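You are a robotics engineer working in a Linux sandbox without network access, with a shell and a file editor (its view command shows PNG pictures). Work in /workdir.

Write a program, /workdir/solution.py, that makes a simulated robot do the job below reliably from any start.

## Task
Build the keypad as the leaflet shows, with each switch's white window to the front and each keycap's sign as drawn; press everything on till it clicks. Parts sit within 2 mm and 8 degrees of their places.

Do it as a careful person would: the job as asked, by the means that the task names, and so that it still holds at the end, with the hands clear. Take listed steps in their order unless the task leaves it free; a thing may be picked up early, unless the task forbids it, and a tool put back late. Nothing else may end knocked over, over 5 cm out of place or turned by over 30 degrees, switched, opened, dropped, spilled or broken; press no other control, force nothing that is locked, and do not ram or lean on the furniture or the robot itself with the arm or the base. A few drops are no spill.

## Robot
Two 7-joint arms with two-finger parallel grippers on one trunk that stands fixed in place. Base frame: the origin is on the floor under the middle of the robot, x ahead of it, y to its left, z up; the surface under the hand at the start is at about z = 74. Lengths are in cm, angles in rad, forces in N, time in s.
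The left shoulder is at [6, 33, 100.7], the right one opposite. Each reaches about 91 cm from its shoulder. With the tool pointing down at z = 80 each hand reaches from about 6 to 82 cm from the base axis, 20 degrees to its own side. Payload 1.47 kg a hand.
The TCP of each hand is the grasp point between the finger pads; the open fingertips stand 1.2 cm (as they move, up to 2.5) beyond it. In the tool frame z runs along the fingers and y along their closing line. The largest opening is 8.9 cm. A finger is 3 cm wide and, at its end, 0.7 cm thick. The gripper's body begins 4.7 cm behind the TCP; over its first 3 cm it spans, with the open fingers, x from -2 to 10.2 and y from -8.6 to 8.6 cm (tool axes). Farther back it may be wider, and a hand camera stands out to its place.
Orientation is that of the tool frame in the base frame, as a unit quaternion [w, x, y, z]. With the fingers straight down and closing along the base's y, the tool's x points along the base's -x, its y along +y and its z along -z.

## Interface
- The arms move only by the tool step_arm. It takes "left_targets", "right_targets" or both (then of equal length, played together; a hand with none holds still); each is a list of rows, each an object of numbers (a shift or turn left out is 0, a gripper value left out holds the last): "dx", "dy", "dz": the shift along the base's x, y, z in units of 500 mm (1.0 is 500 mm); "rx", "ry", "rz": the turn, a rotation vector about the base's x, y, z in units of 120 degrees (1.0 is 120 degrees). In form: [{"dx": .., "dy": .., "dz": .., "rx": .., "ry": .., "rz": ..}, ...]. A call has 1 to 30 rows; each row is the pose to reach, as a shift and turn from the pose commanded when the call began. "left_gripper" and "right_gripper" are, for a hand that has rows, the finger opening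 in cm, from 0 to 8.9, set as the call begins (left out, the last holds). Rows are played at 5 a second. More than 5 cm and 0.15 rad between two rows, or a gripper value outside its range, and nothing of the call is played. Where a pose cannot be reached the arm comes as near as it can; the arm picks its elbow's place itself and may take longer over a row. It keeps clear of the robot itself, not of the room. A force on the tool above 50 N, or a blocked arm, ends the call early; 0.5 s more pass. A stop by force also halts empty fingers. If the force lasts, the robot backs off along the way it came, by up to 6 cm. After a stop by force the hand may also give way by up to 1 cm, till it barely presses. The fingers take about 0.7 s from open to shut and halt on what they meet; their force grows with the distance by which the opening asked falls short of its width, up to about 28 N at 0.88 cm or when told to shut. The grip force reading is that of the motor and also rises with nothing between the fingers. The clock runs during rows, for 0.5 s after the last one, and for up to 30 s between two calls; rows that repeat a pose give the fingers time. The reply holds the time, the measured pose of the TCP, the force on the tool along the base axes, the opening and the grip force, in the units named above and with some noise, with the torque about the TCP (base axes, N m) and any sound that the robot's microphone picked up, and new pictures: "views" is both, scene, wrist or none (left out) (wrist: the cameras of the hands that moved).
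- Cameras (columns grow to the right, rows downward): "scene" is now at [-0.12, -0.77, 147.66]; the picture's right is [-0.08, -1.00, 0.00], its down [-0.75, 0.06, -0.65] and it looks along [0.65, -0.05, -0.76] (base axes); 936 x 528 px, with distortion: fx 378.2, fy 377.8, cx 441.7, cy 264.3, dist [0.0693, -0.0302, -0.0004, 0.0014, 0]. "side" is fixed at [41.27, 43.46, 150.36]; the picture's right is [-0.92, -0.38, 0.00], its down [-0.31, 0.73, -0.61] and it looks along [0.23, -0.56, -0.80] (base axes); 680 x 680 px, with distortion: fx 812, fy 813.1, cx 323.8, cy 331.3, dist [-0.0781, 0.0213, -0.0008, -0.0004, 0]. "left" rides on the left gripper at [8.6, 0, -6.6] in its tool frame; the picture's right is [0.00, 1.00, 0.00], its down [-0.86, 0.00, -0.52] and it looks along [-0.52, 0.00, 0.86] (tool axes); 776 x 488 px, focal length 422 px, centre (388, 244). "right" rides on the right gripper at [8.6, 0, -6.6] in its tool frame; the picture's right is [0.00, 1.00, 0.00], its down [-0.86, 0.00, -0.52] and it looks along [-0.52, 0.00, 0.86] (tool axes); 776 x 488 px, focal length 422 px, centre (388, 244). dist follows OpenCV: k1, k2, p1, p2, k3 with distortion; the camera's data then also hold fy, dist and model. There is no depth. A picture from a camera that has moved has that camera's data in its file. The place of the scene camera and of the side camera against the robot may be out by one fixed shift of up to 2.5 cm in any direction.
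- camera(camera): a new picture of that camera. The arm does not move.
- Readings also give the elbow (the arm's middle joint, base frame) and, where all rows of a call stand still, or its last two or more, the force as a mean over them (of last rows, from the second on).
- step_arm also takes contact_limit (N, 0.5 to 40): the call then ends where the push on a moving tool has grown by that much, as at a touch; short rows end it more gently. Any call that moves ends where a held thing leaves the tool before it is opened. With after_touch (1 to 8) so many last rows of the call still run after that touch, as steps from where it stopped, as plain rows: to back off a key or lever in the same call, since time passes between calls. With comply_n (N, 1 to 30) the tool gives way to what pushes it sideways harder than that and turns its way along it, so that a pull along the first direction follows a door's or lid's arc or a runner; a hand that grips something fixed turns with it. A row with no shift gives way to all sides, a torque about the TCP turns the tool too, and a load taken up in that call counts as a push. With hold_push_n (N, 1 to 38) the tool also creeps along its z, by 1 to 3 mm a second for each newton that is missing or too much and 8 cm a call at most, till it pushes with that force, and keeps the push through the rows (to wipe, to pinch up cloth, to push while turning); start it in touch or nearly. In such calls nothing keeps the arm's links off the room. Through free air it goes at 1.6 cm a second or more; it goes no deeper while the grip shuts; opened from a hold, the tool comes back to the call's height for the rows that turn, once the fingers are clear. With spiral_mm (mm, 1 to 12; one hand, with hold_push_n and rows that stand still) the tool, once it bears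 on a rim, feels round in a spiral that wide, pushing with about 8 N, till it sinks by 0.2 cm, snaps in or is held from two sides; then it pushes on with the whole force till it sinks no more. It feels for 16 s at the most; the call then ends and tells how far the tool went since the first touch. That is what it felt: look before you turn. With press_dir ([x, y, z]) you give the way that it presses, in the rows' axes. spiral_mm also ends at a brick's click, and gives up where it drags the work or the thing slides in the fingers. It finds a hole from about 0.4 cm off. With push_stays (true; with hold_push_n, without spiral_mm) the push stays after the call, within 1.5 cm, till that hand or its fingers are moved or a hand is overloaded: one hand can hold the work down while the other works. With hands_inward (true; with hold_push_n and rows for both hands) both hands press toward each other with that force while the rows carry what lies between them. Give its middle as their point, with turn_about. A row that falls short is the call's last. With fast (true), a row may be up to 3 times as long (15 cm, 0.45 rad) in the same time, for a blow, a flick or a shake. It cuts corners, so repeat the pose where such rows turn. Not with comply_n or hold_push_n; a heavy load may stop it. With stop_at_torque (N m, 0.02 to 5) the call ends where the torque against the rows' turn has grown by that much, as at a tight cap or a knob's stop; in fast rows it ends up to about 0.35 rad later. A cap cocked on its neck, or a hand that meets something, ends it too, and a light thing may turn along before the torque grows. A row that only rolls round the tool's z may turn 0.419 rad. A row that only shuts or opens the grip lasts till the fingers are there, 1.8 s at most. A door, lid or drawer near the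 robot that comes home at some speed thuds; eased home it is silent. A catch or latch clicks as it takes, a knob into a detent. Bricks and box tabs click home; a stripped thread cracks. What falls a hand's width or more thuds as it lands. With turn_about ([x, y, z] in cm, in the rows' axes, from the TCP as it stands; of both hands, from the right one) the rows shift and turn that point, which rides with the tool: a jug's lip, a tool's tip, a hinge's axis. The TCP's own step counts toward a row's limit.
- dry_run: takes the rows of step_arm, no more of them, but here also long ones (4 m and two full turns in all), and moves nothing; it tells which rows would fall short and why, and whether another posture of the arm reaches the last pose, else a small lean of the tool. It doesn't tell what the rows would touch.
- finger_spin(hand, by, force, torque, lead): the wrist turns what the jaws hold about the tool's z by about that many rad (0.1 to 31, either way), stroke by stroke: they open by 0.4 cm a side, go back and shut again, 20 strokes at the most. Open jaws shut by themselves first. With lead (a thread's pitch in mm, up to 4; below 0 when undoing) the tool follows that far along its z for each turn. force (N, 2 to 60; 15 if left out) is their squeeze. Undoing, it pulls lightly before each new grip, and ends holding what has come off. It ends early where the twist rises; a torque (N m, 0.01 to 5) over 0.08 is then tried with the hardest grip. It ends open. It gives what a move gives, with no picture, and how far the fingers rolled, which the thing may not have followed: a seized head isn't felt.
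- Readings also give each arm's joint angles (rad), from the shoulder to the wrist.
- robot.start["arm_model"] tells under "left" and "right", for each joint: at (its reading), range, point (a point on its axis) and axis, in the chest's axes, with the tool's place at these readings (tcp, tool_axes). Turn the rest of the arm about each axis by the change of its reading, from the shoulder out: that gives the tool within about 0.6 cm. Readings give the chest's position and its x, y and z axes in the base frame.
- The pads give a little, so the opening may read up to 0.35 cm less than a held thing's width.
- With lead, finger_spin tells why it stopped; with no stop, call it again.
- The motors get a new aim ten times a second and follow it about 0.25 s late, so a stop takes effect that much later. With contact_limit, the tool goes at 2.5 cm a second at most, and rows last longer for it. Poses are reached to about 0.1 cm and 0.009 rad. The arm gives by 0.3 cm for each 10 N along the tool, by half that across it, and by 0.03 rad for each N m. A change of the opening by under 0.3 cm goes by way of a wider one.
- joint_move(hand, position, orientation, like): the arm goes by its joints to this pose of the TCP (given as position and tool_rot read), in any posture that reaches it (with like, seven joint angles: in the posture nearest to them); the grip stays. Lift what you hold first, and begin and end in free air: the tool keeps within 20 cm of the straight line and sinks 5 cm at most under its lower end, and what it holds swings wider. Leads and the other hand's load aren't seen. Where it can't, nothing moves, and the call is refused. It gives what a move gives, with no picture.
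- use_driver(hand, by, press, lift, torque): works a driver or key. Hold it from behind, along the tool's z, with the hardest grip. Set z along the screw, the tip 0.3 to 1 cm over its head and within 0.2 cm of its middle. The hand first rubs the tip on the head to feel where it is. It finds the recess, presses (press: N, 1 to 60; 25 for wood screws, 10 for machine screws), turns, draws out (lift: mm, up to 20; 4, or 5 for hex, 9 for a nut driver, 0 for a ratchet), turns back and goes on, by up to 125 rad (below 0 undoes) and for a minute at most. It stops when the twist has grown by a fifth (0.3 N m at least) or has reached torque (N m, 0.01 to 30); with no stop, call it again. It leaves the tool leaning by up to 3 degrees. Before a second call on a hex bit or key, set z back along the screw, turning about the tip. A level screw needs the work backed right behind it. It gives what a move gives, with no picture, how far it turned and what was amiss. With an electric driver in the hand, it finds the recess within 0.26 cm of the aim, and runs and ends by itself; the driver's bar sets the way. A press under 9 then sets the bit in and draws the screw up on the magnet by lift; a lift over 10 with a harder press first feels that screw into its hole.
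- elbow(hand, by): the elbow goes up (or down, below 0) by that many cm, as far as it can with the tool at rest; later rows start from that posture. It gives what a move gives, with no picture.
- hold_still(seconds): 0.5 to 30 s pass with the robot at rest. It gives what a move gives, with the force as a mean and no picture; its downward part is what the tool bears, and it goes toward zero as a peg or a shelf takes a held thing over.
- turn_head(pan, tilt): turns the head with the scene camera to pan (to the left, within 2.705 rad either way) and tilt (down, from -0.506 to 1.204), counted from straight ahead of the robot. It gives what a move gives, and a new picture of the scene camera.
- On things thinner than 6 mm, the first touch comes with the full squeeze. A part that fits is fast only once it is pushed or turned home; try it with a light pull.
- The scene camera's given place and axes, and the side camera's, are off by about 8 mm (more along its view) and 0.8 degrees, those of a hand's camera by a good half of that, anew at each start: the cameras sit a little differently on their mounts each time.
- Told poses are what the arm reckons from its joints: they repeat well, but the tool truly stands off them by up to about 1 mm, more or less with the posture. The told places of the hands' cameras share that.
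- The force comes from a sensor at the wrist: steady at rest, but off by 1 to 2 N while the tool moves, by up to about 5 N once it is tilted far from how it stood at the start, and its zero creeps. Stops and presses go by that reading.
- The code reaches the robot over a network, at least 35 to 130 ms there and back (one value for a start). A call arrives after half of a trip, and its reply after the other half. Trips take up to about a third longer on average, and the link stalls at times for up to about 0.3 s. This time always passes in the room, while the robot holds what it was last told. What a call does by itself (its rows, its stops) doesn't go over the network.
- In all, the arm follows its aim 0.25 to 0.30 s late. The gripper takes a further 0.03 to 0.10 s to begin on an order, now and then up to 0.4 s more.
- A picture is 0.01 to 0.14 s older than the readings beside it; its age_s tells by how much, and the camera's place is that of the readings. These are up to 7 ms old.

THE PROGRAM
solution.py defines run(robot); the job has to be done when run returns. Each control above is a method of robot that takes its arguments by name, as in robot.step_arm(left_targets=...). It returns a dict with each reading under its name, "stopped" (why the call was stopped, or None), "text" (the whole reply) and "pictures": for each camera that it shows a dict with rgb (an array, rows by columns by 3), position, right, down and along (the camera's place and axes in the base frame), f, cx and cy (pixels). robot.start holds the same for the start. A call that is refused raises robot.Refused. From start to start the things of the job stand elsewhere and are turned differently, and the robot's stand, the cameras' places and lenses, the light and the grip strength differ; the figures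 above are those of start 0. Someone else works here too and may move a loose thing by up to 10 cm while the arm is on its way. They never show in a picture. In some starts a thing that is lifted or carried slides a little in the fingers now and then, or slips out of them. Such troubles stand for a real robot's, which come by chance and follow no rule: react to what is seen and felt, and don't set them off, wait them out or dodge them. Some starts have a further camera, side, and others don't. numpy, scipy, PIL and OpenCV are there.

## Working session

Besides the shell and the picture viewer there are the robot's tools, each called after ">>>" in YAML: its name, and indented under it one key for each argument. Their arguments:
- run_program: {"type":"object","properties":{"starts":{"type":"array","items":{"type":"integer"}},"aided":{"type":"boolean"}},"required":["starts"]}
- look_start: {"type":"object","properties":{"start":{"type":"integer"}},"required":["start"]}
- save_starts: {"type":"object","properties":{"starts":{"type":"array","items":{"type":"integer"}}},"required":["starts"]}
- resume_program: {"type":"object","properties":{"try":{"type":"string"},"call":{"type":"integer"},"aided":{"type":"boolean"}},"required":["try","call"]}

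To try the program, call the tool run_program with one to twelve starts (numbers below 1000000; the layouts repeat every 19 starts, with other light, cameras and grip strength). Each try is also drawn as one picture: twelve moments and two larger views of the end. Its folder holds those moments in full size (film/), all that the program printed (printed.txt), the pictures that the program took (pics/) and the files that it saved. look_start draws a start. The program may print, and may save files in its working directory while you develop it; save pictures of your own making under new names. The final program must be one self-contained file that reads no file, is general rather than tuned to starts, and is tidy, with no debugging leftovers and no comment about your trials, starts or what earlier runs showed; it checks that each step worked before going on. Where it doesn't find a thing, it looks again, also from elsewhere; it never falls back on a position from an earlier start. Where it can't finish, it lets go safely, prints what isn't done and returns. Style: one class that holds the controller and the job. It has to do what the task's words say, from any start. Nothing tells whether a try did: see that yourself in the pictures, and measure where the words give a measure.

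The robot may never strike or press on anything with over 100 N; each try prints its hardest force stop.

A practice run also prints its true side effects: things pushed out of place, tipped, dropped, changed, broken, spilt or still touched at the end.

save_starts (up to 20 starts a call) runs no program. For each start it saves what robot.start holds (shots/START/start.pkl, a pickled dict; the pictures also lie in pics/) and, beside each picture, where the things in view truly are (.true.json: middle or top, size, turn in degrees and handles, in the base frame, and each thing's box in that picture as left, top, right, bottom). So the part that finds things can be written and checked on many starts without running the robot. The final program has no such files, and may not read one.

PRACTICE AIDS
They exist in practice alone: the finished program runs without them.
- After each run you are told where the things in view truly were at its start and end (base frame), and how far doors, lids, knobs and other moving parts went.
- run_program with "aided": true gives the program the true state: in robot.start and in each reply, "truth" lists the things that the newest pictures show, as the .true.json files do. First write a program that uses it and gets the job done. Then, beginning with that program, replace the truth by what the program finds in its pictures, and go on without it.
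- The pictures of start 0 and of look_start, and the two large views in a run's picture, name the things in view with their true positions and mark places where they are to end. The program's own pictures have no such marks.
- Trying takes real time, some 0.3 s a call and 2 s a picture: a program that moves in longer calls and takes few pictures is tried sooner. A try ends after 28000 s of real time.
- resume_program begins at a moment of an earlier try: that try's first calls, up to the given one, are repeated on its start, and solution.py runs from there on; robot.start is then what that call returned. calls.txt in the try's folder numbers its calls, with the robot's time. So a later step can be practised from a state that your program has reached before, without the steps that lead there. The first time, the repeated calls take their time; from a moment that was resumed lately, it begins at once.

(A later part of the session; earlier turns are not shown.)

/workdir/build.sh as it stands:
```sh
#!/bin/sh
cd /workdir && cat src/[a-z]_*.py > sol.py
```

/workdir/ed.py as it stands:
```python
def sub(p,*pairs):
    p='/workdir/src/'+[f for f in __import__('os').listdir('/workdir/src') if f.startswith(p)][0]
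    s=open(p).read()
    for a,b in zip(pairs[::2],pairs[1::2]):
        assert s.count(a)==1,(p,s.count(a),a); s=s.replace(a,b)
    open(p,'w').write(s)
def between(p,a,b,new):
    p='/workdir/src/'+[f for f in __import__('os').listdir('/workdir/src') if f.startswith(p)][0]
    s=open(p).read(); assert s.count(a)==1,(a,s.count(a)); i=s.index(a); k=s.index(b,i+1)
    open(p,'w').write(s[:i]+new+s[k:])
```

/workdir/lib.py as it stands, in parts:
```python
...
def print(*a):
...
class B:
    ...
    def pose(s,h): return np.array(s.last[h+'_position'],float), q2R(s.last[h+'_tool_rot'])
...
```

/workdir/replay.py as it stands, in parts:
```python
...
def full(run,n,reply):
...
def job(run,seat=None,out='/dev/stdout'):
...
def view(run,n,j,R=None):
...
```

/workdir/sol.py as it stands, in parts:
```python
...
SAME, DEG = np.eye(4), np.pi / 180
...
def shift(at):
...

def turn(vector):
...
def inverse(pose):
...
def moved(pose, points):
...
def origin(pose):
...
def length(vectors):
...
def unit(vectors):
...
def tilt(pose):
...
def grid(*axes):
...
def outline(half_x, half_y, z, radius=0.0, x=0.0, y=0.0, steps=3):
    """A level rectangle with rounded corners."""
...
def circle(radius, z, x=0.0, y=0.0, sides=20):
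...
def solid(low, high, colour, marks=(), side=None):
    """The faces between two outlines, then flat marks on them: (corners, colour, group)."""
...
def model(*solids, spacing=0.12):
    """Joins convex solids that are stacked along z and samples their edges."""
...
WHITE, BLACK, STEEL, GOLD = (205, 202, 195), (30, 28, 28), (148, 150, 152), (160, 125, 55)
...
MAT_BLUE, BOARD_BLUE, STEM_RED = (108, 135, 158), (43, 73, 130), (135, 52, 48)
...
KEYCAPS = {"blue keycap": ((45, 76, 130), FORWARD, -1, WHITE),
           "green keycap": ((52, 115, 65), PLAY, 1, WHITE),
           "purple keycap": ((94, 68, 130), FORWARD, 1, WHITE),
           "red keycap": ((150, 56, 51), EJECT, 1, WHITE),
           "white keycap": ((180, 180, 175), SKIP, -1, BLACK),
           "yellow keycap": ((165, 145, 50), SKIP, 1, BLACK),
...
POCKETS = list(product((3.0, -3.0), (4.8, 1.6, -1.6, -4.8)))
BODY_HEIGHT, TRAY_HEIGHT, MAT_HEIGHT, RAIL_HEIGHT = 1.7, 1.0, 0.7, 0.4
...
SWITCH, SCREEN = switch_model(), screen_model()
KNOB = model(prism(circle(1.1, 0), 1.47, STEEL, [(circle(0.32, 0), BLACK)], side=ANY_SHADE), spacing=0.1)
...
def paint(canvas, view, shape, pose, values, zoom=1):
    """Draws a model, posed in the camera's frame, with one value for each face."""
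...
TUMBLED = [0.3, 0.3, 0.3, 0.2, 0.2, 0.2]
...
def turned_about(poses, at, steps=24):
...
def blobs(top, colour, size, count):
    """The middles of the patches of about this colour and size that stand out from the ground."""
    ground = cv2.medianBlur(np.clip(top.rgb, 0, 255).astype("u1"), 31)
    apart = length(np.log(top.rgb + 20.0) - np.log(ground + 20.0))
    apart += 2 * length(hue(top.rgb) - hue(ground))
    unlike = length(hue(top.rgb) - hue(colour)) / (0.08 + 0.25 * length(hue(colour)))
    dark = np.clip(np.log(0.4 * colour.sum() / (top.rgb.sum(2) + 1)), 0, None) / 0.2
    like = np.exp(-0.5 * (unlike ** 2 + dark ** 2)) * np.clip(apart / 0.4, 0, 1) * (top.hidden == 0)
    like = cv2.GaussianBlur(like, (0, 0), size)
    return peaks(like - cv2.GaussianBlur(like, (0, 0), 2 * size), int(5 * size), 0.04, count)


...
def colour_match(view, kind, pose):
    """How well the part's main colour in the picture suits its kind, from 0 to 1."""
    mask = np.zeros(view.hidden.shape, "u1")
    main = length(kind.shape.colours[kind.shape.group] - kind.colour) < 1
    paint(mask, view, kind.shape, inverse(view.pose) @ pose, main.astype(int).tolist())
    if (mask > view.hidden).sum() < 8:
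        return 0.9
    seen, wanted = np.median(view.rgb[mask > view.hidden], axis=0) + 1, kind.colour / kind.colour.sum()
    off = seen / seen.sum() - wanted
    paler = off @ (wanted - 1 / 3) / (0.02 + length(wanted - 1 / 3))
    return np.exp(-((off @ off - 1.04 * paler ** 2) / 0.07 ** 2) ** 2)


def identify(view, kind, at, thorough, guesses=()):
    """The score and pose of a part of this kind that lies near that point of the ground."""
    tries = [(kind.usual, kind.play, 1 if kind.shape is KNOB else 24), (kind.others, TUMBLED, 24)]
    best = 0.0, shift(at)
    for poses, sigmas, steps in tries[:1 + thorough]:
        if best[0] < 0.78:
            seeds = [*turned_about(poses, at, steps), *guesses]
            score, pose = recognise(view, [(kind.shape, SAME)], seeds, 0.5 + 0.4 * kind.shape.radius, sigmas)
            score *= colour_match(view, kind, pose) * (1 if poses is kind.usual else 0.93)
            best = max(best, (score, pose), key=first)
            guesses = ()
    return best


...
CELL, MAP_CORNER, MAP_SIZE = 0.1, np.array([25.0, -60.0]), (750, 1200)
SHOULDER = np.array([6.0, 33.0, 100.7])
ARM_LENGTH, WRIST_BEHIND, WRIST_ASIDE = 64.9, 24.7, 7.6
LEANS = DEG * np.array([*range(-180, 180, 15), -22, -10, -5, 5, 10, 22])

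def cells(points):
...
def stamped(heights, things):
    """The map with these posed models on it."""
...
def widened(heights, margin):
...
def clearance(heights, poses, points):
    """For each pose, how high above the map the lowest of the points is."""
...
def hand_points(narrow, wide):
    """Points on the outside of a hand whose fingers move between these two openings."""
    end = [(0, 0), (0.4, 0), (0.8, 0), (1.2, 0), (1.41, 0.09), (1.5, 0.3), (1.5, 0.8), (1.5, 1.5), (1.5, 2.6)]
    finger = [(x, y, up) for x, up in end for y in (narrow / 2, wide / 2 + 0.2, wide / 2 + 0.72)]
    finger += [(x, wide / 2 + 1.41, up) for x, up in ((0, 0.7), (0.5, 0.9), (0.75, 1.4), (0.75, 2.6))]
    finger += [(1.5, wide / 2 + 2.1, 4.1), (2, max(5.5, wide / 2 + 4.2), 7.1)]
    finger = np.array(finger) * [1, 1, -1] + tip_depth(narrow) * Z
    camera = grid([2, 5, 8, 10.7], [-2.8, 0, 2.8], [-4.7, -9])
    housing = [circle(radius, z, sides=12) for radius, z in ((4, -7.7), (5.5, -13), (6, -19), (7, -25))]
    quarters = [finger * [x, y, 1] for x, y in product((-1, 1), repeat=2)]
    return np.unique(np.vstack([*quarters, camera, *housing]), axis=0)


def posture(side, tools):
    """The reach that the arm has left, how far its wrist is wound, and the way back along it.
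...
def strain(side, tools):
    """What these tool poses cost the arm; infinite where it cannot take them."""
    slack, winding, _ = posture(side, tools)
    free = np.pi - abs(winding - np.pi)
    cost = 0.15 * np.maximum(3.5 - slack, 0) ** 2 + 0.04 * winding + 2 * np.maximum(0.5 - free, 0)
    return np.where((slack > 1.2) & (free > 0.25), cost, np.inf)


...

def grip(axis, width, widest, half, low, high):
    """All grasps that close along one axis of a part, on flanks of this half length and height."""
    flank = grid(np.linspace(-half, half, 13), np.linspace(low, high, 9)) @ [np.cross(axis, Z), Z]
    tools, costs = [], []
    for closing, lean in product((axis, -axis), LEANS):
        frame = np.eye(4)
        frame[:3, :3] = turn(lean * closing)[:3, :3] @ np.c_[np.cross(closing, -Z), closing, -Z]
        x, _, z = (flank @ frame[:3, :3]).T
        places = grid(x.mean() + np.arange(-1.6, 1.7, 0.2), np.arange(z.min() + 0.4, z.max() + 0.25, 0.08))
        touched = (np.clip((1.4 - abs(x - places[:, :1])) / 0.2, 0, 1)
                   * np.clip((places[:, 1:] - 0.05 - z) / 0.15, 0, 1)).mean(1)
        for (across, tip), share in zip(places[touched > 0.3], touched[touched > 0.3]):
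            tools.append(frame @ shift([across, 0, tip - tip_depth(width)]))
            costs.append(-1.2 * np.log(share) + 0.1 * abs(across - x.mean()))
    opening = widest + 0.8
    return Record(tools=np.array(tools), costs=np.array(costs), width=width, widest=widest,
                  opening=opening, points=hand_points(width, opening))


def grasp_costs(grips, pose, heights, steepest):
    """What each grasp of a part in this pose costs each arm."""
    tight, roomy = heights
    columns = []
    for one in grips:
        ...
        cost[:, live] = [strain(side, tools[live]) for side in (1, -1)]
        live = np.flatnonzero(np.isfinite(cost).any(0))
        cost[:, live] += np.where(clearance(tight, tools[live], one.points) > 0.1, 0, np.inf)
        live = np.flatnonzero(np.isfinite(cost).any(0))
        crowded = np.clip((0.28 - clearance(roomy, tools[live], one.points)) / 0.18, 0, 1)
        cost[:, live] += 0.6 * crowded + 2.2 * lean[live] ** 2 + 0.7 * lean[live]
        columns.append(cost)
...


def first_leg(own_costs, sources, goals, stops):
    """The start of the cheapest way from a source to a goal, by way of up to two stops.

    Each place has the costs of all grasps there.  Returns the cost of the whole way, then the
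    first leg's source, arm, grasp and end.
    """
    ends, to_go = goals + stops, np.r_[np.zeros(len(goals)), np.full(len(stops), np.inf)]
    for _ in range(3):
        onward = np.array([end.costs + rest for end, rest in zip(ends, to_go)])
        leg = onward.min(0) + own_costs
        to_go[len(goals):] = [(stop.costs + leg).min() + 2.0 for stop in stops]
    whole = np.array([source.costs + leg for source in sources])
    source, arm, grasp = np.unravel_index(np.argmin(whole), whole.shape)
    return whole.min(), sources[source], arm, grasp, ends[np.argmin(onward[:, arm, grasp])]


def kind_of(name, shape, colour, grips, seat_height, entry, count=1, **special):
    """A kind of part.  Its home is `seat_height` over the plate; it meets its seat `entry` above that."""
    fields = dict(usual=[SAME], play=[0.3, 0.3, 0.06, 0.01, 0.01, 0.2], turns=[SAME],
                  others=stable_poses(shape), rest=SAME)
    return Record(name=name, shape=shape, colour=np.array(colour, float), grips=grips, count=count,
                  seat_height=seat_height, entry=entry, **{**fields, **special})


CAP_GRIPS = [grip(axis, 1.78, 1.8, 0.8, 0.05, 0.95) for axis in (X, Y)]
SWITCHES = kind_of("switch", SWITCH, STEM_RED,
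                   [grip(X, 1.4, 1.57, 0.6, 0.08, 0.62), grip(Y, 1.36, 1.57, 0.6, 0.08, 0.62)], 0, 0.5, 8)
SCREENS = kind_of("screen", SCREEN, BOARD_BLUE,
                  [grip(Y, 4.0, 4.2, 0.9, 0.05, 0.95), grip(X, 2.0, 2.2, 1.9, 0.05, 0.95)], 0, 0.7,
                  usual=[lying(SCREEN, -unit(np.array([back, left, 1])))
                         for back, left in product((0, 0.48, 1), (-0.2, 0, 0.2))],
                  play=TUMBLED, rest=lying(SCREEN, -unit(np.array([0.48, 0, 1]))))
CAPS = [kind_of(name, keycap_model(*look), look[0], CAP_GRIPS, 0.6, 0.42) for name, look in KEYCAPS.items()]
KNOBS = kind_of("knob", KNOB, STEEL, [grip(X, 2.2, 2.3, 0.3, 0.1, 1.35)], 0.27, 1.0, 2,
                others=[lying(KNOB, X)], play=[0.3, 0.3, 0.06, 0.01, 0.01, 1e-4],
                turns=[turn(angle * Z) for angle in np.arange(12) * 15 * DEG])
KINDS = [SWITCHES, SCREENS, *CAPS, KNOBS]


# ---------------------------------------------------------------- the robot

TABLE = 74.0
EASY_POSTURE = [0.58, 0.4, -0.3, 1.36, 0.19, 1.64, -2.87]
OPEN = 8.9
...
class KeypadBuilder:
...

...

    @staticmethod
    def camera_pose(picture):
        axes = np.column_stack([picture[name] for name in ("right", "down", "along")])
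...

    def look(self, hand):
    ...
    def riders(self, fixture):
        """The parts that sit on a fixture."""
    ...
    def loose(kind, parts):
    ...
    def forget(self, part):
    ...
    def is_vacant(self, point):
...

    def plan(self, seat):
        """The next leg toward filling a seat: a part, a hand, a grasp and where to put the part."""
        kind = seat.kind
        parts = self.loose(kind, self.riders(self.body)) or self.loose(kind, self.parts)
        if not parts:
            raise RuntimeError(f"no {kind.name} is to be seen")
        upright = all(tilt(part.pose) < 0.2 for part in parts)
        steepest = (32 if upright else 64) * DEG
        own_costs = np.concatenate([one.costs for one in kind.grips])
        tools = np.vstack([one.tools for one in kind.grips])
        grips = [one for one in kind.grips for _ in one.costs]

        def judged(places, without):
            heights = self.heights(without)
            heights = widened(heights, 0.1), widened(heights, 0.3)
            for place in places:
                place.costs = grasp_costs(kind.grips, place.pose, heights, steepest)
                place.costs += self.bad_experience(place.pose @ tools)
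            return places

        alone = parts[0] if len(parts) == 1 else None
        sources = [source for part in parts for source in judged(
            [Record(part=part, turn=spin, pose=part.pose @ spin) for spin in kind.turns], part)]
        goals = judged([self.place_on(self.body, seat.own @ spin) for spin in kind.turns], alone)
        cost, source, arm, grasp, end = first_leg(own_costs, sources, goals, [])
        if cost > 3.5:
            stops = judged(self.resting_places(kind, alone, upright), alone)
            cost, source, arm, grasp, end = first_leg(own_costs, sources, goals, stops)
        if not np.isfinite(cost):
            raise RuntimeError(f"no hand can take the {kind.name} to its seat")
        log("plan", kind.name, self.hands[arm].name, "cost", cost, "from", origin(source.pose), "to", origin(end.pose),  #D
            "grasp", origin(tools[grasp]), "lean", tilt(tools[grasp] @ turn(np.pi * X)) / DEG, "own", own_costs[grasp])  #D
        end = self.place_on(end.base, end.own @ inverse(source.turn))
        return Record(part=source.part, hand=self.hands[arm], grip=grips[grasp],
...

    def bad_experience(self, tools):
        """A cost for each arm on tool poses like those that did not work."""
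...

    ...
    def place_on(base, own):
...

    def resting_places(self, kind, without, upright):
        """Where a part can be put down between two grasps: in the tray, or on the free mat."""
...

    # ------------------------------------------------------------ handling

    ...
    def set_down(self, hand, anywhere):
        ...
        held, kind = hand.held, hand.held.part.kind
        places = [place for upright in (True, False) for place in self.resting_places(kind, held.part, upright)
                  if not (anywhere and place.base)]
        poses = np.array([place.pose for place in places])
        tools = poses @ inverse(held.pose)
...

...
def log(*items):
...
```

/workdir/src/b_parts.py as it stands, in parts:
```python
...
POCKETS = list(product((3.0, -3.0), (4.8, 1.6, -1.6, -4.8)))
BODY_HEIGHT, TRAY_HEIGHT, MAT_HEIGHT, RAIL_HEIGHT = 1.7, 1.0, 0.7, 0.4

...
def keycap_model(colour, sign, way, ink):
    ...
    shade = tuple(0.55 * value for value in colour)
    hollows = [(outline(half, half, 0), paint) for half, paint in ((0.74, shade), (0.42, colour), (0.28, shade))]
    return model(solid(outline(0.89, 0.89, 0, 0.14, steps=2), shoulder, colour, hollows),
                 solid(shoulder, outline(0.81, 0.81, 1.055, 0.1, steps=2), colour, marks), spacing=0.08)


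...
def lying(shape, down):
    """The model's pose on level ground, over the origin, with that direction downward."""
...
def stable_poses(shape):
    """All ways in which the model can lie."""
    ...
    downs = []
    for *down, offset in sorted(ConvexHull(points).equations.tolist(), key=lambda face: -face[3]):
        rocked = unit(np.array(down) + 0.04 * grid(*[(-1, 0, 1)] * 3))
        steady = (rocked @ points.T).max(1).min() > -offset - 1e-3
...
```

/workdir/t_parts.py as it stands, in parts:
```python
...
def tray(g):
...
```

View /workdir/v/a.png

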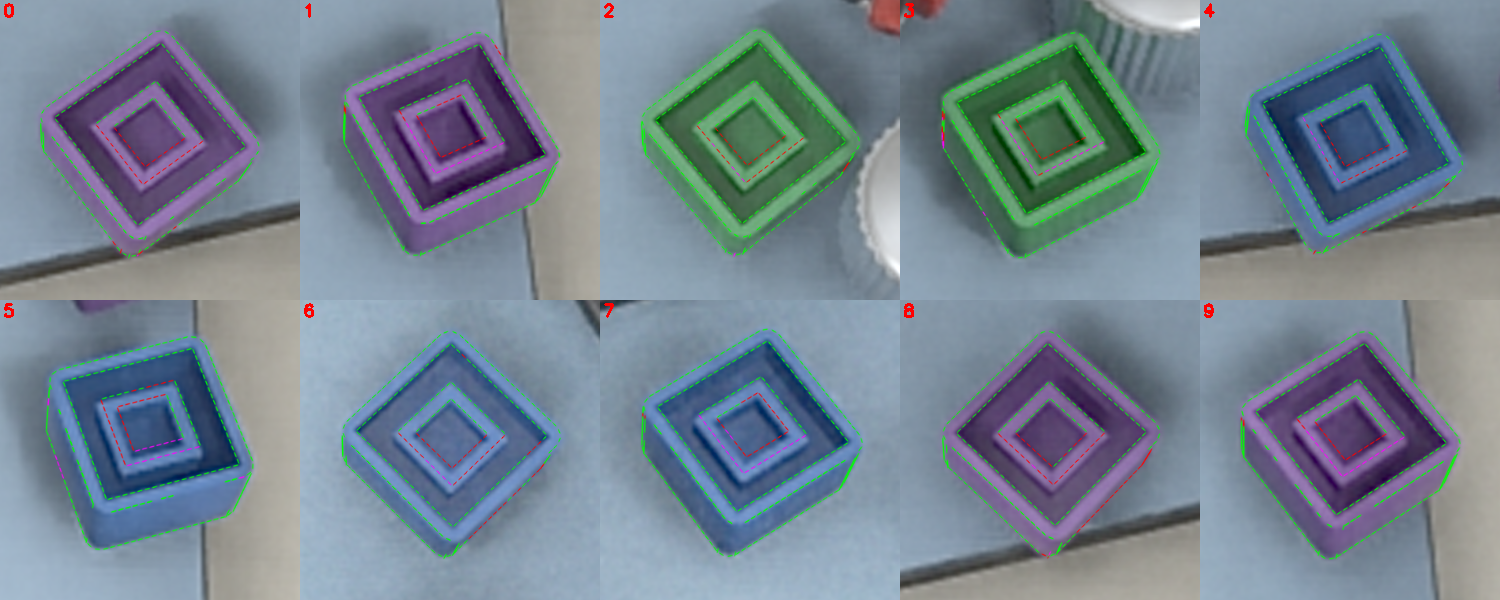

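```bash
cd /workdir; cp -r src old/src_ctx6a; python - <<'E'
from ed import *
sub('b','''    hollows = [(outline(half, half, 0), paint) for half, paint in ((0.74, shade), (0.42, colour), (0.28, shade))]
    return model(solid(outline(0.89, 0.89, 0, 0.14, steps=2), shoulder, colour, hollows),
''','''    hollows = [(outline(0.75, 0.75, 0), shade), (outline(0.45, 0.45, 0.13), colour), (outline(0.3, 0.3, 0.13), shade)]
    return model(solid(outline(0.895, 0.895, 0, 0.14, steps=2), shoulder, colour, hollows),
''',
'0.04 * grid(*[(-1, 0, 1)] * 3)','0.1 * grid(*[(-1, 0, 1)] * 3)')
sub('d','''    dark = np.clip(np.log(0.4 * colour.sum() / (top.rgb.sum(2) + 1)), 0, None) / 0.2
    like = np.exp(-0.5 * (unlike ** 2 + dark ** 2))''','''    shade = np.maximum(abs(np.log((top.rgb.sum(2) + 1) / colour.sum())) - 0.9, 0) / 0.2
    like = np.exp(-0.5 * (unlike ** 2 + shade ** 2))''',
'''    paint(mask, view, kind.shape, inverse(view.pose) @ pose, main.astype(int).tolist())
    if (mask > view.hidden).sum() < 8:
        return 0.9
    seen, wanted = np.median(view.rgb[mask > view.hidden], axis=0) + 1, kind.colour / kind.colour.sum()
''','''    paint(mask, view, kind.shape, inverse(view.pose) @ pose, (1 + main).tolist())
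    patch = (mask == 2) & (view.hidden == 0)
    if patch.sum() < max(8, 0.08 * np.count_nonzero(mask)):
        return 0.95
    seen, wanted = np.median(view.rgb[patch], axis=0) + 1, kind.colour / kind.colour.sum()
''',
'''    tries = [(kind.usual, kind.play, 1 if kind.shape is KNOB else 24), (kind.others, TUMBLED, 24)]
''','''    usual = [lying(SWITCH, -Z)] if kind.shape is SWITCH and at[2] < TABLE + 1.4 else kind.usual
    tries = [(usual, kind.play, 1 if kind.shape is KNOB else 24), (kind.others, TUMBLED, 24)]
''','(1 if poses is kind.usual else 0.93)','(1 if poses is usual else 0.93)')
sub('b','BODY_HEIGHT, TRAY_HEIGHT, MAT_HEIGHT, RAIL_HEIGHT = 1.7, 1.0, 0.7, 0.4','TABLE, BODY_HEIGHT, TRAY_HEIGHT, MAT_HEIGHT, RAIL_HEIGHT = 74.0, 1.7, 1.0, 0.7, 0.4')
sub('f','TABLE = 74.0\n','')
sub('e','LEANS = DEG * np.array([*range(-180, 180, 15), -22, -10, -5, 5, 10, 22])','LEANS = DEG * np.r_[-180:180:15, np.outer([-1, 1], [5, 10, 22, 68, 112]).ravel()]',
'''    housing = [circle(radius, z, sides=12) for radius, z in ((4, -7.7), (5.5, -13), (6, -19), (7, -25))]
''','''    housing = [circle(np.interp(back, (7.7, 13, 19, 25), (4, 5.5, 6, 7)), -back) for back in np.linspace(7.7, 25, 12)]
''',
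'''    slack, winding, _ = posture(side, tools)
    free = np.pi - abs(winding - np.pi)
    cost = 0.15 * np.maximum(3.5 - slack, 0) ** 2 + 0.04 * winding + 2 * np.maximum(0.5 - free, 0)
''','''    slack, winding, bearing = posture(side, tools)
    free = np.pi - abs(winding - np.pi)
    outward = -tools[..., 0, 2] * np.cos(bearing) - tools[..., 1, 2] * np.sin(bearing)
    cost = 0.15 * np.maximum(3.5 - slack, 0) ** 2 + 0.04 * winding + 2 * np.maximum(0.5 - free, 0)
    cost += 5 * np.maximum(outward - 0.55, 0)
''',
'def grip(axis, width, widest, half, low, high):','def grip(axis, width, widest, half, low, high, least=0.24):',
'zip(places[touched > 0.3], touched[touched > 0.3])','zip(places[touched > least], touched[touched > least])',
'''        live = np.flatnonzero(np.isfinite(cost).any(0))
        cost[:, live] += np.where(clearance(tight, tools[live], one.points) > 0.1, 0, np.inf)
        live = np.flatnonzero(np.isfinite(cost).any(0))
        crowded = np.clip((0.28 - clearance(roomy, tools[live], one.points)) / 0.18, 0, 1)
''','''        tips = one.points[one.points[:, 2] > 1.5]
        for points in (tips[::7], one.points):
            blocked = clearance(tight, tools[live], points) < 0.1
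            cost[:, live[blocked]] = np.inf
            live = live[~blocked]
        crowded = np.clip((0.28 - clearance(roomy, tools[live], tips)) / 0.18, 0, 1)
''')
between('e','def first_leg','def kind_of','''def first_leg(own_costs, sources, goals, stops):
    """The start of the cheapest way from a source to a goal, by way of up to three stops.

    Each place has the costs of all grasps there.  A part that lies on its side or back must come
    to a stop where its top can be seen.  Returns the cost of the whole way, then the first leg's
    source, arm, grasp and end.
    """
    ends, to_go = goals + stops, np.r_[np.zeros(len(goals)), np.full(len(stops), np.inf)]

    def barred(place):
        return len(goals) * int(tilt(place.pose) > 1)

    for _ in range(4):
        onward = np.array([end.costs + own_costs + rest for end, rest in zip(ends, to_go)])
        leg = {skip: onward[skip:].min(0, initial=np.inf) for skip in (0, len(goals))}
        to_go[len(goals):] = [(stop.costs + leg[barred(stop)]).min() + 2.0 for stop in stops]
    whole = np.array([source.costs + leg[barred(source)] for source in sources])
    number, arm, grasp = np.unravel_index(np.argmin(whole), whole.shape)
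    onward[:barred(sources[number])] = np.inf
    return whole.min(), sources[number], arm, grasp, ends[np.argmin(onward[:, arm, grasp])]


''')
between('e','def kind_of','KINDS = ','''def kind_of(name, shape, colour, grips, seat_height, entry, count=1, **special):
    """A kind of part.  Its home is `seat_height` over the plate; it meets its seat `entry` above that.

    Its poses on the ground are `usual` or `others`; `rests` are those that it may be put down in.
    """
    others = stable_poses(shape)
    fields = dict(usual=[SAME], play=[0.3, 0.3, 0.06, 0.01, 0.01, 0.2], turns=[SAME], others=others,
                  rests=[pose for pose in others if tilt(pose) < 95 * DEG])
    return Record(name=name, shape=shape, colour=np.array(colour, float), grips=grips, count=count,
                  seat_height=seat_height, entry=entry, **{**fields, **special})


CAP_GRIPS = [grip(axis, 1.78, 1.8, 0.8, 0.05, 0.95) for axis in (X, Y)]
SWITCHES = kind_of("switch", SWITCH, STEM_RED,
                   [grip(X, 1.4, 1.57, 0.6, 0.08, 0.62), grip(Y, 1.36, 1.57, 0.6, 0.08, 0.62)], 0, 0.5, 8,
                   rests=[lying(SWITCH, unit(side - 0.28 * Z)) for side in (X, -X, Y, -Y)])
SCREENS = kind_of("screen", SCREEN, BOARD_BLUE,
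                  [grip(Y, 4.0, 4.2, 0.9, 0.05, 0.95, 0.18), grip(X, 2.0, 2.2, 1.9, 0.05, 0.95, 0.18)], 0, 0.7,
                  usual=[lying(SCREEN, -unit(np.array([back, left, 1])))
                         for back, left in product((0, 0.48, 1), (-0.2, 0, 0.2))], play=TUMBLED)
CAPS = [kind_of(name, keycap_model(*look), look[0], CAP_GRIPS, 0.6, 0.42) for name, look in KEYCAPS.items()]
KNOBS = kind_of("knob", KNOB, STEEL, [grip(X, 2.2, 2.3, 0.3, 0.1, 1.35)], 0.27, 1.0, 2,
                others=[lying(KNOB, Y), lying(KNOB, Z)], rests=[SAME, lying(KNOB, Y), lying(KNOB, -Y)],
                play=[0.3, 0.3, 0.06, 0.01, 0.01, 1e-4], turns=[turn(angle * Z) for angle in np.arange(12) * 15 * DEG])
''')
between('f','    def plan(self, seat):','    def bad_experience','''    def plan(self, seat):
        """The next leg toward filling a seat: a part, a hand, a grasp and where to put the part."""
        kind = seat.kind
        parts = self.loose(kind, self.riders(self.body)) or self.loose(kind, self.parts)
        if not parts:
            raise RuntimeError(f"no {kind.name} is to be seen")
        own_costs = np.concatenate([one.costs for one in kind.grips])
        tools = np.vstack([one.tools for one in kind.grips])
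        grips = [one for one in kind.grips for _ in one.costs]

        def judged(places, without):
            heights = self.heights(without)
            heights = widened(heights, 0.1), widened(heights, 0.3)
            for place in places:
                place.costs = grasp_costs(kind.grips, place.pose, heights, steepest) + self.bad_experience(place.pose, tools)
            return places

        alone = parts[0] if len(parts) == 1 else None
        for steepest, bound in ((32 * DEG, 3.5), (71 * DEG, np.inf)):
            sources = [source for part in parts for source in judged(
                [Record(part=part, turn=spin, pose=part.pose @ spin) for spin in kind.turns], part)]
            goals = judged([self.place_on(self.body, seat.own @ spin) for spin in kind.turns], alone)
            stops = judged(self.resting_places(kind, alone), alone) if bound == np.inf else []
            cost, source, arm, grasp, end = first_leg(own_costs, sources, goals, stops)
            if cost < bound:
                log("plan", kind.name, self.hands[arm].name, "cost", cost, "from", origin(source.pose), tilt(source.pose) / DEG,  #D
                    "to", origin(end.pose), tilt(end.pose) / DEG, "leans",  #D
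                    *[tilt(p.pose @ tools[grasp] @ turn(np.pi * X)) / DEG for p in (source, end)], "own", own_costs[grasp])  #D
                return Record(part=source.part, hand=self.hands[arm], grip=grips[grasp], grasp=source.turn @ tools[grasp],
                              end=self.place_on(end.base, end.own @ inverse(source.turn)))
        return None

''')
between('f','    def bad_experience','    @staticmethod\n    def place_on','''    def bad_experience(self, pose, grasps):
        """A cost for each arm on the grasps that lead to tool poses like those that did not work."""
        costs = np.zeros((2, len(grasps)))
        for hand, failed in self.failed_tools:
            apart = length((grasps - inverse(pose) @ failed)[:, :3].reshape(-1, 12) * ([3, 3, 3, 0.7] * 3))
            costs[int(hand.side < 0)] += 2 * np.exp(-apart ** 2)
        return costs

''')
between('f','    def resting_places','    # ------------------------------------------------------------ handling','''    def free_spot(self, without):
        """The roomiest place on the mat that both hands reach."""
        mat = np.median(self.ground[self.ground > self.ground.min()])
        uneven = abs(self.heights(without) - mat) > 0.05
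        room = ndimage.distance_transform_edt(~uneven[::3, ::3]) * 3 * CELL
        spots = MAP_CORNER + grid(*map(np.arange, room.shape)) * 3 * CELL
        reach = np.maximum(*[length(spots - SHOULDER[:2] * [1, side]) for side in (1, -1)])
        return np.r_[spots[np.argmin(np.maximum(reach - 66, 0) - 3 * np.minimum(room.ravel(), 4.5) + 0.01 * reach)], mat]

    def resting_places(self, kind, without):
        """Where a part can be put down between two grasps: on the free mat, or in the tray."""
        places = [self.place_on(None, pose) for pose in turned_about(kind.rests, self.free_spot(without), 8)]
        for pocket in POCKETS if kind is SWITCHES and self.tray else ():
            if self.is_vacant(moved(self.tray.pose, [*pocket, 0])):
                places += [self.place_on(self.tray, own) for own in turned_about([SAME], [*pocket, 0], 4)]
        return places

''')
sub('f','''        places = [place for upright in (True, False) for place in self.resting_places(kind, held.part, upright)
                  if not (anywhere and place.base)]
''','''        places = [place for place in self.resting_places(kind, held.part) if not (anywhere and place.base)]
''')
E
./build.sh; cat > t_route.py <<'E'
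from replay import *; from sol import *; import sol,time,sys
np.set_printoptions(suppress=True,precision=2,linewidth=200)
run='runs/011_start14'
print([(round(tilt(p)/DEG)) for p in SWITCHES.others],[len(g.tools) for k in (SWITCHES,SCREENS,CAPS[0],KNOBS) for g in k.grips])
for seat in map(int,sys.argv[1:]):
    j=job(run,seat); sol.log=lambda *a:None
    kind=j.seats[seat].kind
    for p in j.loose(kind,j.parts)[1:]: j.forget(p)
    part=j.loose(kind,j.parts)[0]; seen=set()
    for P in kind.others:
      key=round(tilt(P)/DEG/4),(round(P[2,0]) if kind is SCREENS else 0)
      if key in seen: continue
      seen.add(key)
      out=[]
      for yaw in (0,2.0):
        part.pose=shift([50.5,-10,74.7])@turn(yaw*Z)@P
        legs=[];t=time.time()
        for k in range(5):
            leg=j.plan(j.seats[seat])
            if not leg: legs.append('FAIL'); break
            T=part.pose@leg.grasp; U=leg.end.pose@leg.grasp
            i=np.argmin(abs(leg.grip.tools-leg.grasp).sum((1,2)))
            legs.append('%d>%d(%.2f)t%d'%(np.arccos(-T[2,2])/DEG,np.arccos(-U[2,2])/DEG,np.exp(-leg.grip.costs[i]/1.2),tilt(leg.end.pose)/DEG)); part.pose=leg.end.pose
            if leg.end.base is j.body: break
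        out.append(' '.join(legs))
      print(kind.name,P[2,:3],' | '.join(out),'%.1fs'%(time.time()-t),flush=True)
E
export OMP_NUM_THREADS=1; (timeout 500 python t_route.py 7 17 > v/1.txt 2>&1 & timeout 500 python t_route.py 8 12 > v/2.txt 2>&1; wait); cat v/1.txt v/2.txt
```

```text
[103, 103, 101, 97, 74, 74, 74, 74, 36, 138, 138, 140, 27, 27, 0, 142, 180] [10656, 10656, 17920, 28624, 14924, 14924, 11656]
switch [ 0.   -0.97 -0.23] 13>15(0.55)t74 69>4(0.36)t0 0>0(0.49)t0 | 13>15(0.55)t74 69>4(0.36)t0 0>0(0.49)t0 9.6s
switch [-0.98  0.   -0.19] 10>15(0.56)t74 69>4(0.36)t0 0>0(0.49)t0 | 10>15(0.56)t74 69>4(0.36)t0 0>0(0.49)t0 10.7s
switch [ 0.99  0.   -0.13] 7>15(0.61)t74 69>4(0.36)t0 0>0(0.49)t0 | 7>15(0.61)t74 6>68(0.28)t0 0>0(0.49)t0 9.6s
switch [0.   0.96 0.27] 69>4(0.36)t0 0>0(0.49)t0 | 6>68(0.28)t0 0>0(0.49)t0 4.9s
switch [0.59 0.   0.81] 36>0(0.50)t0 0>0(0.49)t0 | 36>0(0.50)t0 0>0(0.49)t0 4.8s
switch [ 0.    0.67 -0.74] 47>15(0.40)t74 69>4(0.36)t0 0>0(0.49)t0 | 32>30(0.26)t74 69>4(0.36)t0 0>0(0.49)t0 9.3s
switch [-0.65  0.   -0.76] 4>60(0.53)t74 69>4(0.36)t0 0>0(0.49)t0 | 4>60(0.53)t74 69>4(0.36)t0 0>0(0.49)t0 10.2s
switch [0.2  0.4  0.89] 18>10(0.32)t0 | 14>14(0.43)t0 0.2s
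switch [0. 0. 1.] 0>0(0.61)t0 | 0>0(0.61)t0 0.2s
switch [ 0.61 -0.   -0.79] 52>15(0.40)t74 69>4(0.36)t0 0>0(0.49)t0 | 52>15(0.40)t74 69>4(0.36)t0 0>0(0.49)t0 9.4s
switch [ 0.  0. -1.] FAIL | FAIL 4.7s
knob [ 0. -1.  0.] 0>0(0.97)t89 21>68(0.40)t0 0>0(0.71)t0 | 21>68(0.40)t0 0>0(0.71)t0 6.6s
knob [ 0.  0. -1.] 67>22(0.45)t89 21>68(0.40)t0 0>0(0.71)t0 | 68>22(0.69)t89 21>68(0.52)t0 0>0(0.71)t0 11.3s
[103, 103, 101, 97, 74, 74, 74, 74, 36, 138, 138, 140, 27, 27, 0, 142, 180] [10656, 10656, 17920, 28624, 14924, 14924, 11656]
screen [ 0.  0. -1.] FAIL | FAIL 11.0s
screen [0.46 0.   0.89] FAIL | 27>0(0.22)t0 11.1s
screen [-1.  0.  0.] FAIL | FAIL 12.8s
screen [1. 0. 0.] 29>32(0.31)t27 22>4(0.49)t0 | FAIL 12.4s
screen [ 0. -1.  0.] FAIL | FAIL 12.5s
blue keycap [ 0.  0. -1.] FAIL | FAIL 4.6s
blue keycap [0. 0. 1.] 0>0(0.42)t0 | 0>0(0.42)t0 0.2s
blue keycap [ 0.   -1.   -0.03] FAIL | FAIL 4.8s
```

```bash
cd /workdir; sed -i 's/part.pose=shift(\[50.5,-10,74.7\])/part.pose=shift(j.free_spot(part))/' t_route.py; (timeout 500 python t_route.py 12 > v/1.txt 2>&1 & timeout 500 python t_route.py 8 > v/2.txt 2>&1; wait); cat v/1.txt v/2.txt; cat > t_lad.py <<'E'
from sol import *
np.set_printoptions(suppress=True,precision=2,linewidth=200)
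flat=np.full(MAP_SIZE,74.,'f4')
for kind in (CAPS[0],SCREENS,SWITCHES):
    g=kind.grips[1 if kind is not SCREENS else 0]
    P=[p for p in kind.others if abs(p[2,1])<.05]
    ok=[]
    for p in P:
        T=shift([50,0,74])@p@g.tools
        ok.append((clearance(flat,T,g.points)>.1)&(-T[:,2,2]>np.cos(71*DEG)))
    print(kind.name,[int(np.arctan2(p[2,0],p[2,2])/DEG) for p in P])
    print(np.array([[np.exp(-g.costs[a&b]/1.2).max(initial=0) for a in ok] for b in ok]))
E
python t_lad.py
```

```text
[103, 103, 101, 97, 74, 74, 74, 74, 36, 138, 138, 140, 27, 27, 0, 142, 180] [10656, 10656, 17920, 28624, 14924, 14924, 11656]
blue keycap [ 0.  0. -1.] FAIL | FAIL 4.4s
blue keycap [0. 0. 1.] 0>0(0.42)t0 | 0>0(0.42)t0 0.1s
blue keycap [ 0.   -1.   -0.03] FAIL | FAIL 4.2s
[103, 103, 101, 97, 74, 74, 74, 74, 36, 138, 138, 140, 27, 27, 0, 142, 180] [10656, 10656, 17920, 28624, 14924, 14924, 11656]
screen [ 0.  0. -1.] FAIL | 67>22(0.21)t89 21>40(0.44)t27 22>4(0.49)t0 19.8s
screen [0.46 0.   0.89] 22>4(0.49)t0 | 22>4(0.49)t0 0.1s
screen [-1.  0.  0.] FAIL | FAIL 5.5s
screen [1. 0. 0.] 29>32(0.44)t27 22>4(0.49)t0 | 29>32(0.44)t27 22>4(0.49)t0 5.8s
screen [ 0. -1.  0.] FAIL | FAIL 5.7s
blue keycap [180, 0, -91, 91]
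[[0.81 0.   0.25 0.25]
 [0.   0.72 0.   0.  ]
 [0.25 0.   0.84 0.  ]
 [0.25 0.   0.   0.84]]
screen [180, 27, -89, 89]
[[0.72 0.   0.27 0.27]
 [0.   0.94 0.   0.72]
 [0.27 0.   0.88 0.  ]
 [0.27 0.72 0.   0.88]]
switch [-100, 97, 74, -74, 36, -139, 0, 142, 180]
[[0.81 0.   0.   0.79 0.   0.68 0.33 0.   0.41]
 [0.   0.8  0.79 0.   0.8  0.   0.33 0.73 0.41]
 [0.   0.79 0.96 0.   0.9  0.   0.83 0.73 0.  ]
 [0.79 0.   0.   0.96 0.   0.68 0.83 0.   0.  ]
 [0.   0.8  0.9  0.   1.   0.   1.   0.   0.  ]
 [0.68 0.   0.   0.68 0.   0.84 0.   0.44 0.66]
 [0.33 0.33 0.83 0.83 1.   0.   1.   0.   0.  ]
 [0.   0.73 0.73 0.   0.   0.44 0.   0.86 0.67]
 [0.41 0.41 0.   0.   0.   0.66 0.   0.67 0.99]]
```

```bash
cd /workdir; python - <<'E'
from ed import *
between('e','def kind_of','KINDS = ','''def kind_of(name, shape, colour, grips, rests, seat_height, entry, count=1, **special):
    """A kind of part.  Its home is `seat_height` over the plate; it meets its seat `entry` above that.

    It lies in the poses `usual` or `others`.  Between two grasps it may be let go in one of the
    `rests`: a direction of the part that points down, and a height over the ground.
    """
    fields = dict(usual=[SAME], play=[0.3, 0.3, 0.06, 0.01, 0.01, 0.2], turns=[SAME], others=stable_poses(shape),
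                  rests=[shift(height * Z) @ lying(shape, unit(down)) for down, height in rests])
    return Record(name=name, shape=shape, colour=np.array(colour, float), grips=grips, count=count,
                  seat_height=seat_height, entry=entry, **{**fields, **special})


SIDES = [X, -X, Y, -Y]
CAP_GRIPS = [grip(axis, 1.78, 1.8, 0.8, 0.05, 0.95) for axis in (X, Y)]
CAP_RESTS = [(-Z, 0), *[(0.5 * side - Z, 0) for side in SIDES], *[(side, 0.3) for side in SIDES]]
SWITCHES = kind_of("switch", SWITCH, STEM_RED,
                   [grip(X, 1.4, 1.57, 0.6, 0.08, 0.62), grip(Y, 1.36, 1.57, 0.6, 0.08, 0.62)],
                   [(side - 0.28 * Z, 0) for side in SIDES], 0, 0.5, 8)
SCREENS = kind_of("screen", SCREEN, BOARD_BLUE,
                  [grip(Y, 4.0, 4.2, 0.9, 0.05, 0.95), grip(X, 2.0, 2.2, 1.9, 0.05, 0.95)],
                  [(-0.5 * X - Z, 0), (-Z, 0), (X, 0.3), (-X, 0.3)], 0, 0.7, play=TUMBLED,
                  usual=[lying(SCREEN, -unit(np.array([back, left, 1])))
                         for back, left in product((0, 0.48, 1), (-0.2, 0, 0.2))])
CAPS = [kind_of(name, keycap_model(*look), look[0], CAP_GRIPS, CAP_RESTS, 0.6, 0.42)
        for name, look in KEYCAPS.items()]
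KNOBS = kind_of("knob", KNOB, STEEL, [grip(X, 2.2, 2.3, 0.3, 0.1, 1.35)],
                [(-Z, 0), (0.5 * Y - Z, 0), (-0.5 * Y - Z, 0), (Y, 0), (-Y, 0)], 0.27, 1.0, 2,
                others=[lying(KNOB, Y), lying(KNOB, Z)], play=[0.3, 0.3, 0.06, 0.01, 0.01, 1e-4],
                turns=[turn(angle * Z) for angle in np.arange(12) * 15 * DEG])
''')
sub('e','def grip(axis, width, widest, half, low, high, least=0.24):','def grip(axis, width, widest, half, low, high):',
'zip(places[touched > least], touched[touched > least])','zip(places[touched > 0.24], touched[touched > 0.24])')
sub('f','''    def resting_places(self, kind, without):
        """Where a part can be put down between two grasps: on the free mat, or in the tray."""
        places = [self.place_on(None, pose) for pose in turned_about(kind.rests, self.free_spot(without), 8)]
''','''    def resting_places(self, kind, without, most_tilt):
        """Where a part can be put down between two grasps: on the free mat, or in the tray."""
        poses = [pose for pose in kind.rests if tilt(pose) < most_tilt]
        places = [self.place_on(None, pose) for pose in turned_about(poses, self.free_spot(without), 8)]
''','''        alone = parts[0] if len(parts) == 1 else None
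''','''        alone, most_tilt = parts[0] if len(parts) == 1 else None, max(tilt(part.pose) for part in parts) + 0.35
''','self.resting_places(kind, alone)','self.resting_places(kind, alone, most_tilt)',
'self.resting_places(kind, held.part)','self.resting_places(kind, held.part, np.pi)')
E
./build.sh; export OMP_NUM_THREADS=1; (timeout 500 python t_route.py 12 17 > v/1.txt 2>&1 & timeout 500 python t_route.py 8 > v/2.txt 2>&1; wait); cat v/1.txt v/2.txt
```

```text
[103, 103, 101, 97, 74, 74, 74, 74, 36, 138, 138, 140, 27, 27, 0, 142, 180] [10656, 10656, 15892, 25872, 14924, 14924, 11656]
blue keycap [ 0.  0. -1.] 60>30(0.25)t89 29>33(0.48)t26 11>14(0.75)t0 | 60>30(0.25)t89 29>33(0.48)t26 4>21(0.67)t0 11.4s
blue keycap [0. 0. 1.] 0>0(0.42)t0 | 0>0(0.42)t0 0.1s
blue keycap [ 0.   -1.   -0.03] 23>41(0.39)t26 4>21(0.67)t0 | 23>41(0.39)t26 4>21(0.67)t0 6.5s
knob [ 0. -1.  0.] 14>48(0.78)t26 11>14(0.76)t0 | 29>33(0.64)t26 11>14(0.76)t0 4.4s
knob [ 0.  0. -1.] 67>22(0.40)t89 29>33(0.64)t26 11>14(0.76)t0 | 67>22(0.52)t89 29>33(0.97)t26 11>14(0.76)t0 9.9s
[103, 103, 101, 97, 74, 74, 74, 74, 36, 138, 138, 140, 27, 27, 0, 142, 180] [10656, 10656, 15892, 25872, 14924, 14924, 11656]
screen [ 0.  0. -1.] 67>22(0.30)t89 29>60(0.52)t0 0>0(0.57)t0 | 67>22(0.23)t89 29>33(0.52)t26 26>0(0.56)t0 8.1s
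screen [0.46 0.   0.89] 22>4(0.49)t0 | 22>4(0.49)t0 0.1s
screen [-1.  0.  0.] 21>68(0.48)t0 0>0(0.57)t0 | 59>30(0.39)t0 0>0(0.57)t0 4.0s
screen [1. 0. 0.] 29>33(0.44)t26 26>0(0.56)t0 | 29>33(0.44)t26 26>0(0.56)t0 4.5s
screen [ 0. -1.  0.] 59>30(0.39)t0 0>0(0.57)t0 | 44>45(0.40)t0 0>0(0.57)t0 4.2s
```

```bash
cd /workdir; cat > t_crowd.py <<'E'
from replay import *; from sol import *; import sol,time,sys
np.set_printoptions(suppress=True,precision=1,linewidth=200)
rng=np.random.default_rng(1); t0=time.time()
what=sys.argv[1]; res=[]
while time.time()-t0<float(sys.argv[2]):
    run='runs/011_start%d'%rng.choice([14,7,11,16,3]); seat=int(rng.integers(0,8) if what=='s' else rng.integers(9,17))
    j=job(run,seat); sol.log=lambda *a:None
    S=j.seats[seat]; kind=S.kind; L=j.loose(kind,j.parts); part=L[rng.integers(len(L))]
    for p in L:
        if p is not part: p.seated=True
    H=j.heights(part); a,b=origin(part.pose),origin(j.body.pose@S.own)
    for _ in range(200):
        u=rng.uniform(); at=a+u*(b-a)+np.r_[rng.normal(0,1.5,2),0]; at[2]=H[cells(at)]
        P=kind.others[rng.choice([0,1,2,3,4,5,6,7,14,14,14] if what=='s' else [0,1])]
        T=shift(at)@turn(rng.uniform(0,7)*Z)@P
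        foot=stamped(np.zeros_like(H),[(kind.shape,T)])>0
        if abs(H[foot]-at[2]).max()<.02: break
    else: continue
    part.pose=T; leg=j.plan(S); res.append(bool(leg))
    gap=ndimage.distance_transform_edt(H<at[2]+.2)[foot].min()*CELL
    print(run[14:],seat,at,'tilt',round(tilt(T)/DEG),'gap %.1f'%gap,'OK' if leg else 'FAIL',flush=True)
print(np.mean(res),len(res))
E
export OMP_NUM_THREADS=1; (timeout 500 python t_crowd.py s 200 > v/1.txt 2>&1 & timeout 500 python t_crowd.py c 200 > v/2.txt 2>&1; wait); grep -v OK v/1.txt v/2.txt; grep OK v/1.txt | awk '{print $(NF-3), $(NF-1)}' | sort -n | tr '\n' ';'
```

```text
v/1.txt:11 1 [67.7  6.8 75.8] tilt 74 gap 0.4 FAIL
v/1.txt:7 2 [56.2  5.4 74.7] tilt 74 gap 0.8 FAIL
v/1.txt:14 0 [59.9 13.  75.7] tilt 101 gap 0.3 FAIL
v/1.txt:16 2 [67.9 -0.8 76.4] tilt 103 gap 0.5 FAIL
v/1.txt:14 7 [53.1  5.  74.7] tilt 103 gap 0.6 FAIL
v/1.txt:11 0 [71.1  9.6 75.7] tilt 74 gap 0.8 FAIL
v/1.txt:14 3 [58.6  5.6 74.7] tilt 74 gap 0.7 FAIL
v/1.txt:16 3 [68.5  5.2 74.7] tilt 74 gap 0.5 FAIL
v/1.txt:16 2 [68.9  6.5 74.7] tilt 101 gap 0.1 FAIL
v/1.txt:3 2 [61.5  0.6 74.7] tilt 97 gap 0.9 FAIL
v/1.txt:7 0 [55.1  8.3 75.6] tilt 74 gap 2.2 FAIL
v/1.txt:16 4 [64.9  6.  74.7] tilt 74 gap 0.5 FAIL
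v/1.txt:16 5 [67.7  6.4 74.7] tilt 101 gap 0.1 FAIL
v/1.txt:16 3 [69.8  6.  74.7] tilt 74 gap 0.5 FAIL
v/1.txt:16 6 [67.6  0.2 76.4] tilt 101 gap 0.2 FAIL
v/1.txt:3 4 [54.9  1.2 74.7] tilt 97 gap 0.2 FAIL
v/1.txt:14 1 [60.5 -0.4 76.4] tilt 101 gap 0.7 FAIL
v/1.txt:11 4 [68.8  0.1 74.7] tilt 74 gap 0.3 FAIL
v/1.txt:14 6 [58.6  5.8 74.7] tilt 74 gap 0.5 FAIL
v/1.txt:7 6 [59.7  5.7 74.7] tilt 103 gap 0.7 FAIL
v/1.txt:16 1 [68.5  5.2 74.7] tilt 74 gap 0.6 FAIL
v/1.txt:0.8073394495412844 109
v/2.txt:11 13 [ 66.9 -11.4  76.4] tilt 180 gap 0.1 FAIL
v/2.txt:3 15 [ 58.  -12.3  76.4] tilt 180 gap 0.5 FAIL
v/2.txt:11 11 [ 66.7 -17.2  74.7] tilt 0 gap 0.5 FAIL
v/2.txt:7 12 [ 56.4 -16.6  74.7] tilt 180 gap 0.2 FAIL
v/2.txt:11 11 [ 71.8 -10.3  76.4] tilt 180 gap 0.1 FAIL
v/2.txt:3 12 [ 58.1 -16.9  74.7] tilt 180 gap 0.9 FAIL
v/2.txt:16 16 [67.6 -7.5 76.4] tilt 180 gap 0.4 FAIL
v/2.txt:14 11 [ 55.8 -12.1  74.7] tilt 180 gap 0.5 FAIL
v/2.txt:7 12 [ 57.9 -11.2  74.7] tilt 180 gap 0.2 FAIL
v/2.txt:16 10 [ 74.  -10.9  74.6] tilt 180 gap 0.2 FAIL
v/2.txt:7 13 [ 58.5 -12.6  74.7] tilt 180 gap 0.2 FAIL
v/2.txt:14 12 [ 55.6 -17.1  74.7] tilt 180 gap 0.6 FAIL
v/2.txt:14 10 [62.  -4.2 76.4] tilt 0 gap 0.2 FAIL
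v/2.txt:0.8115942028985508 69
0 0.3;0 0.3;0 0.3;0 0.3;0 0.4;0 0.5;0 0.5;0 0.5;0 0.9;0 0.9;0 0.9;0 0.9;0 1.0;0 1.6;0 1.6;0 1.7;0 2.2;0 2.5;0 2.5;0 3.4;0 3.6;0 4.4;0 5.0;0 5.2;0 6.9;0 7.3;74 0.1;74 0.3;74 0.3;74 0.3;74 0.5;74 0.6;74 0.7;74 0.7;74 0.8;74 1.1;74 1.3;74 1.6;74 1.6;74 1.7;74 2.0;74 2.2;74 2.2;74 2.2;74 2.4;74 2.7;74 3.4;74 3.8;74 4.0;74 4.1;74 4.2;74 4.6;74 4.7;74 4.8;74 5.1;74 5.9;74 7.8;97 0.2;97 0.9;97 1.0;97 1.8;97 8.7;97 9.3;101 0.3;101 1.2;101 1.3;101 1.3;101 2.9;101 4.2;101 5.0;101 5.1;101 5.5;103 0.2;103 0.4;103 0.5;103 0.5;103 0.5;103 0.6;103 0.6;103 1.0;103 1.1;103 1.6;103 1.8;103 2.0;103 2.2;103 2.7;103 3.7;103 4.7;
```

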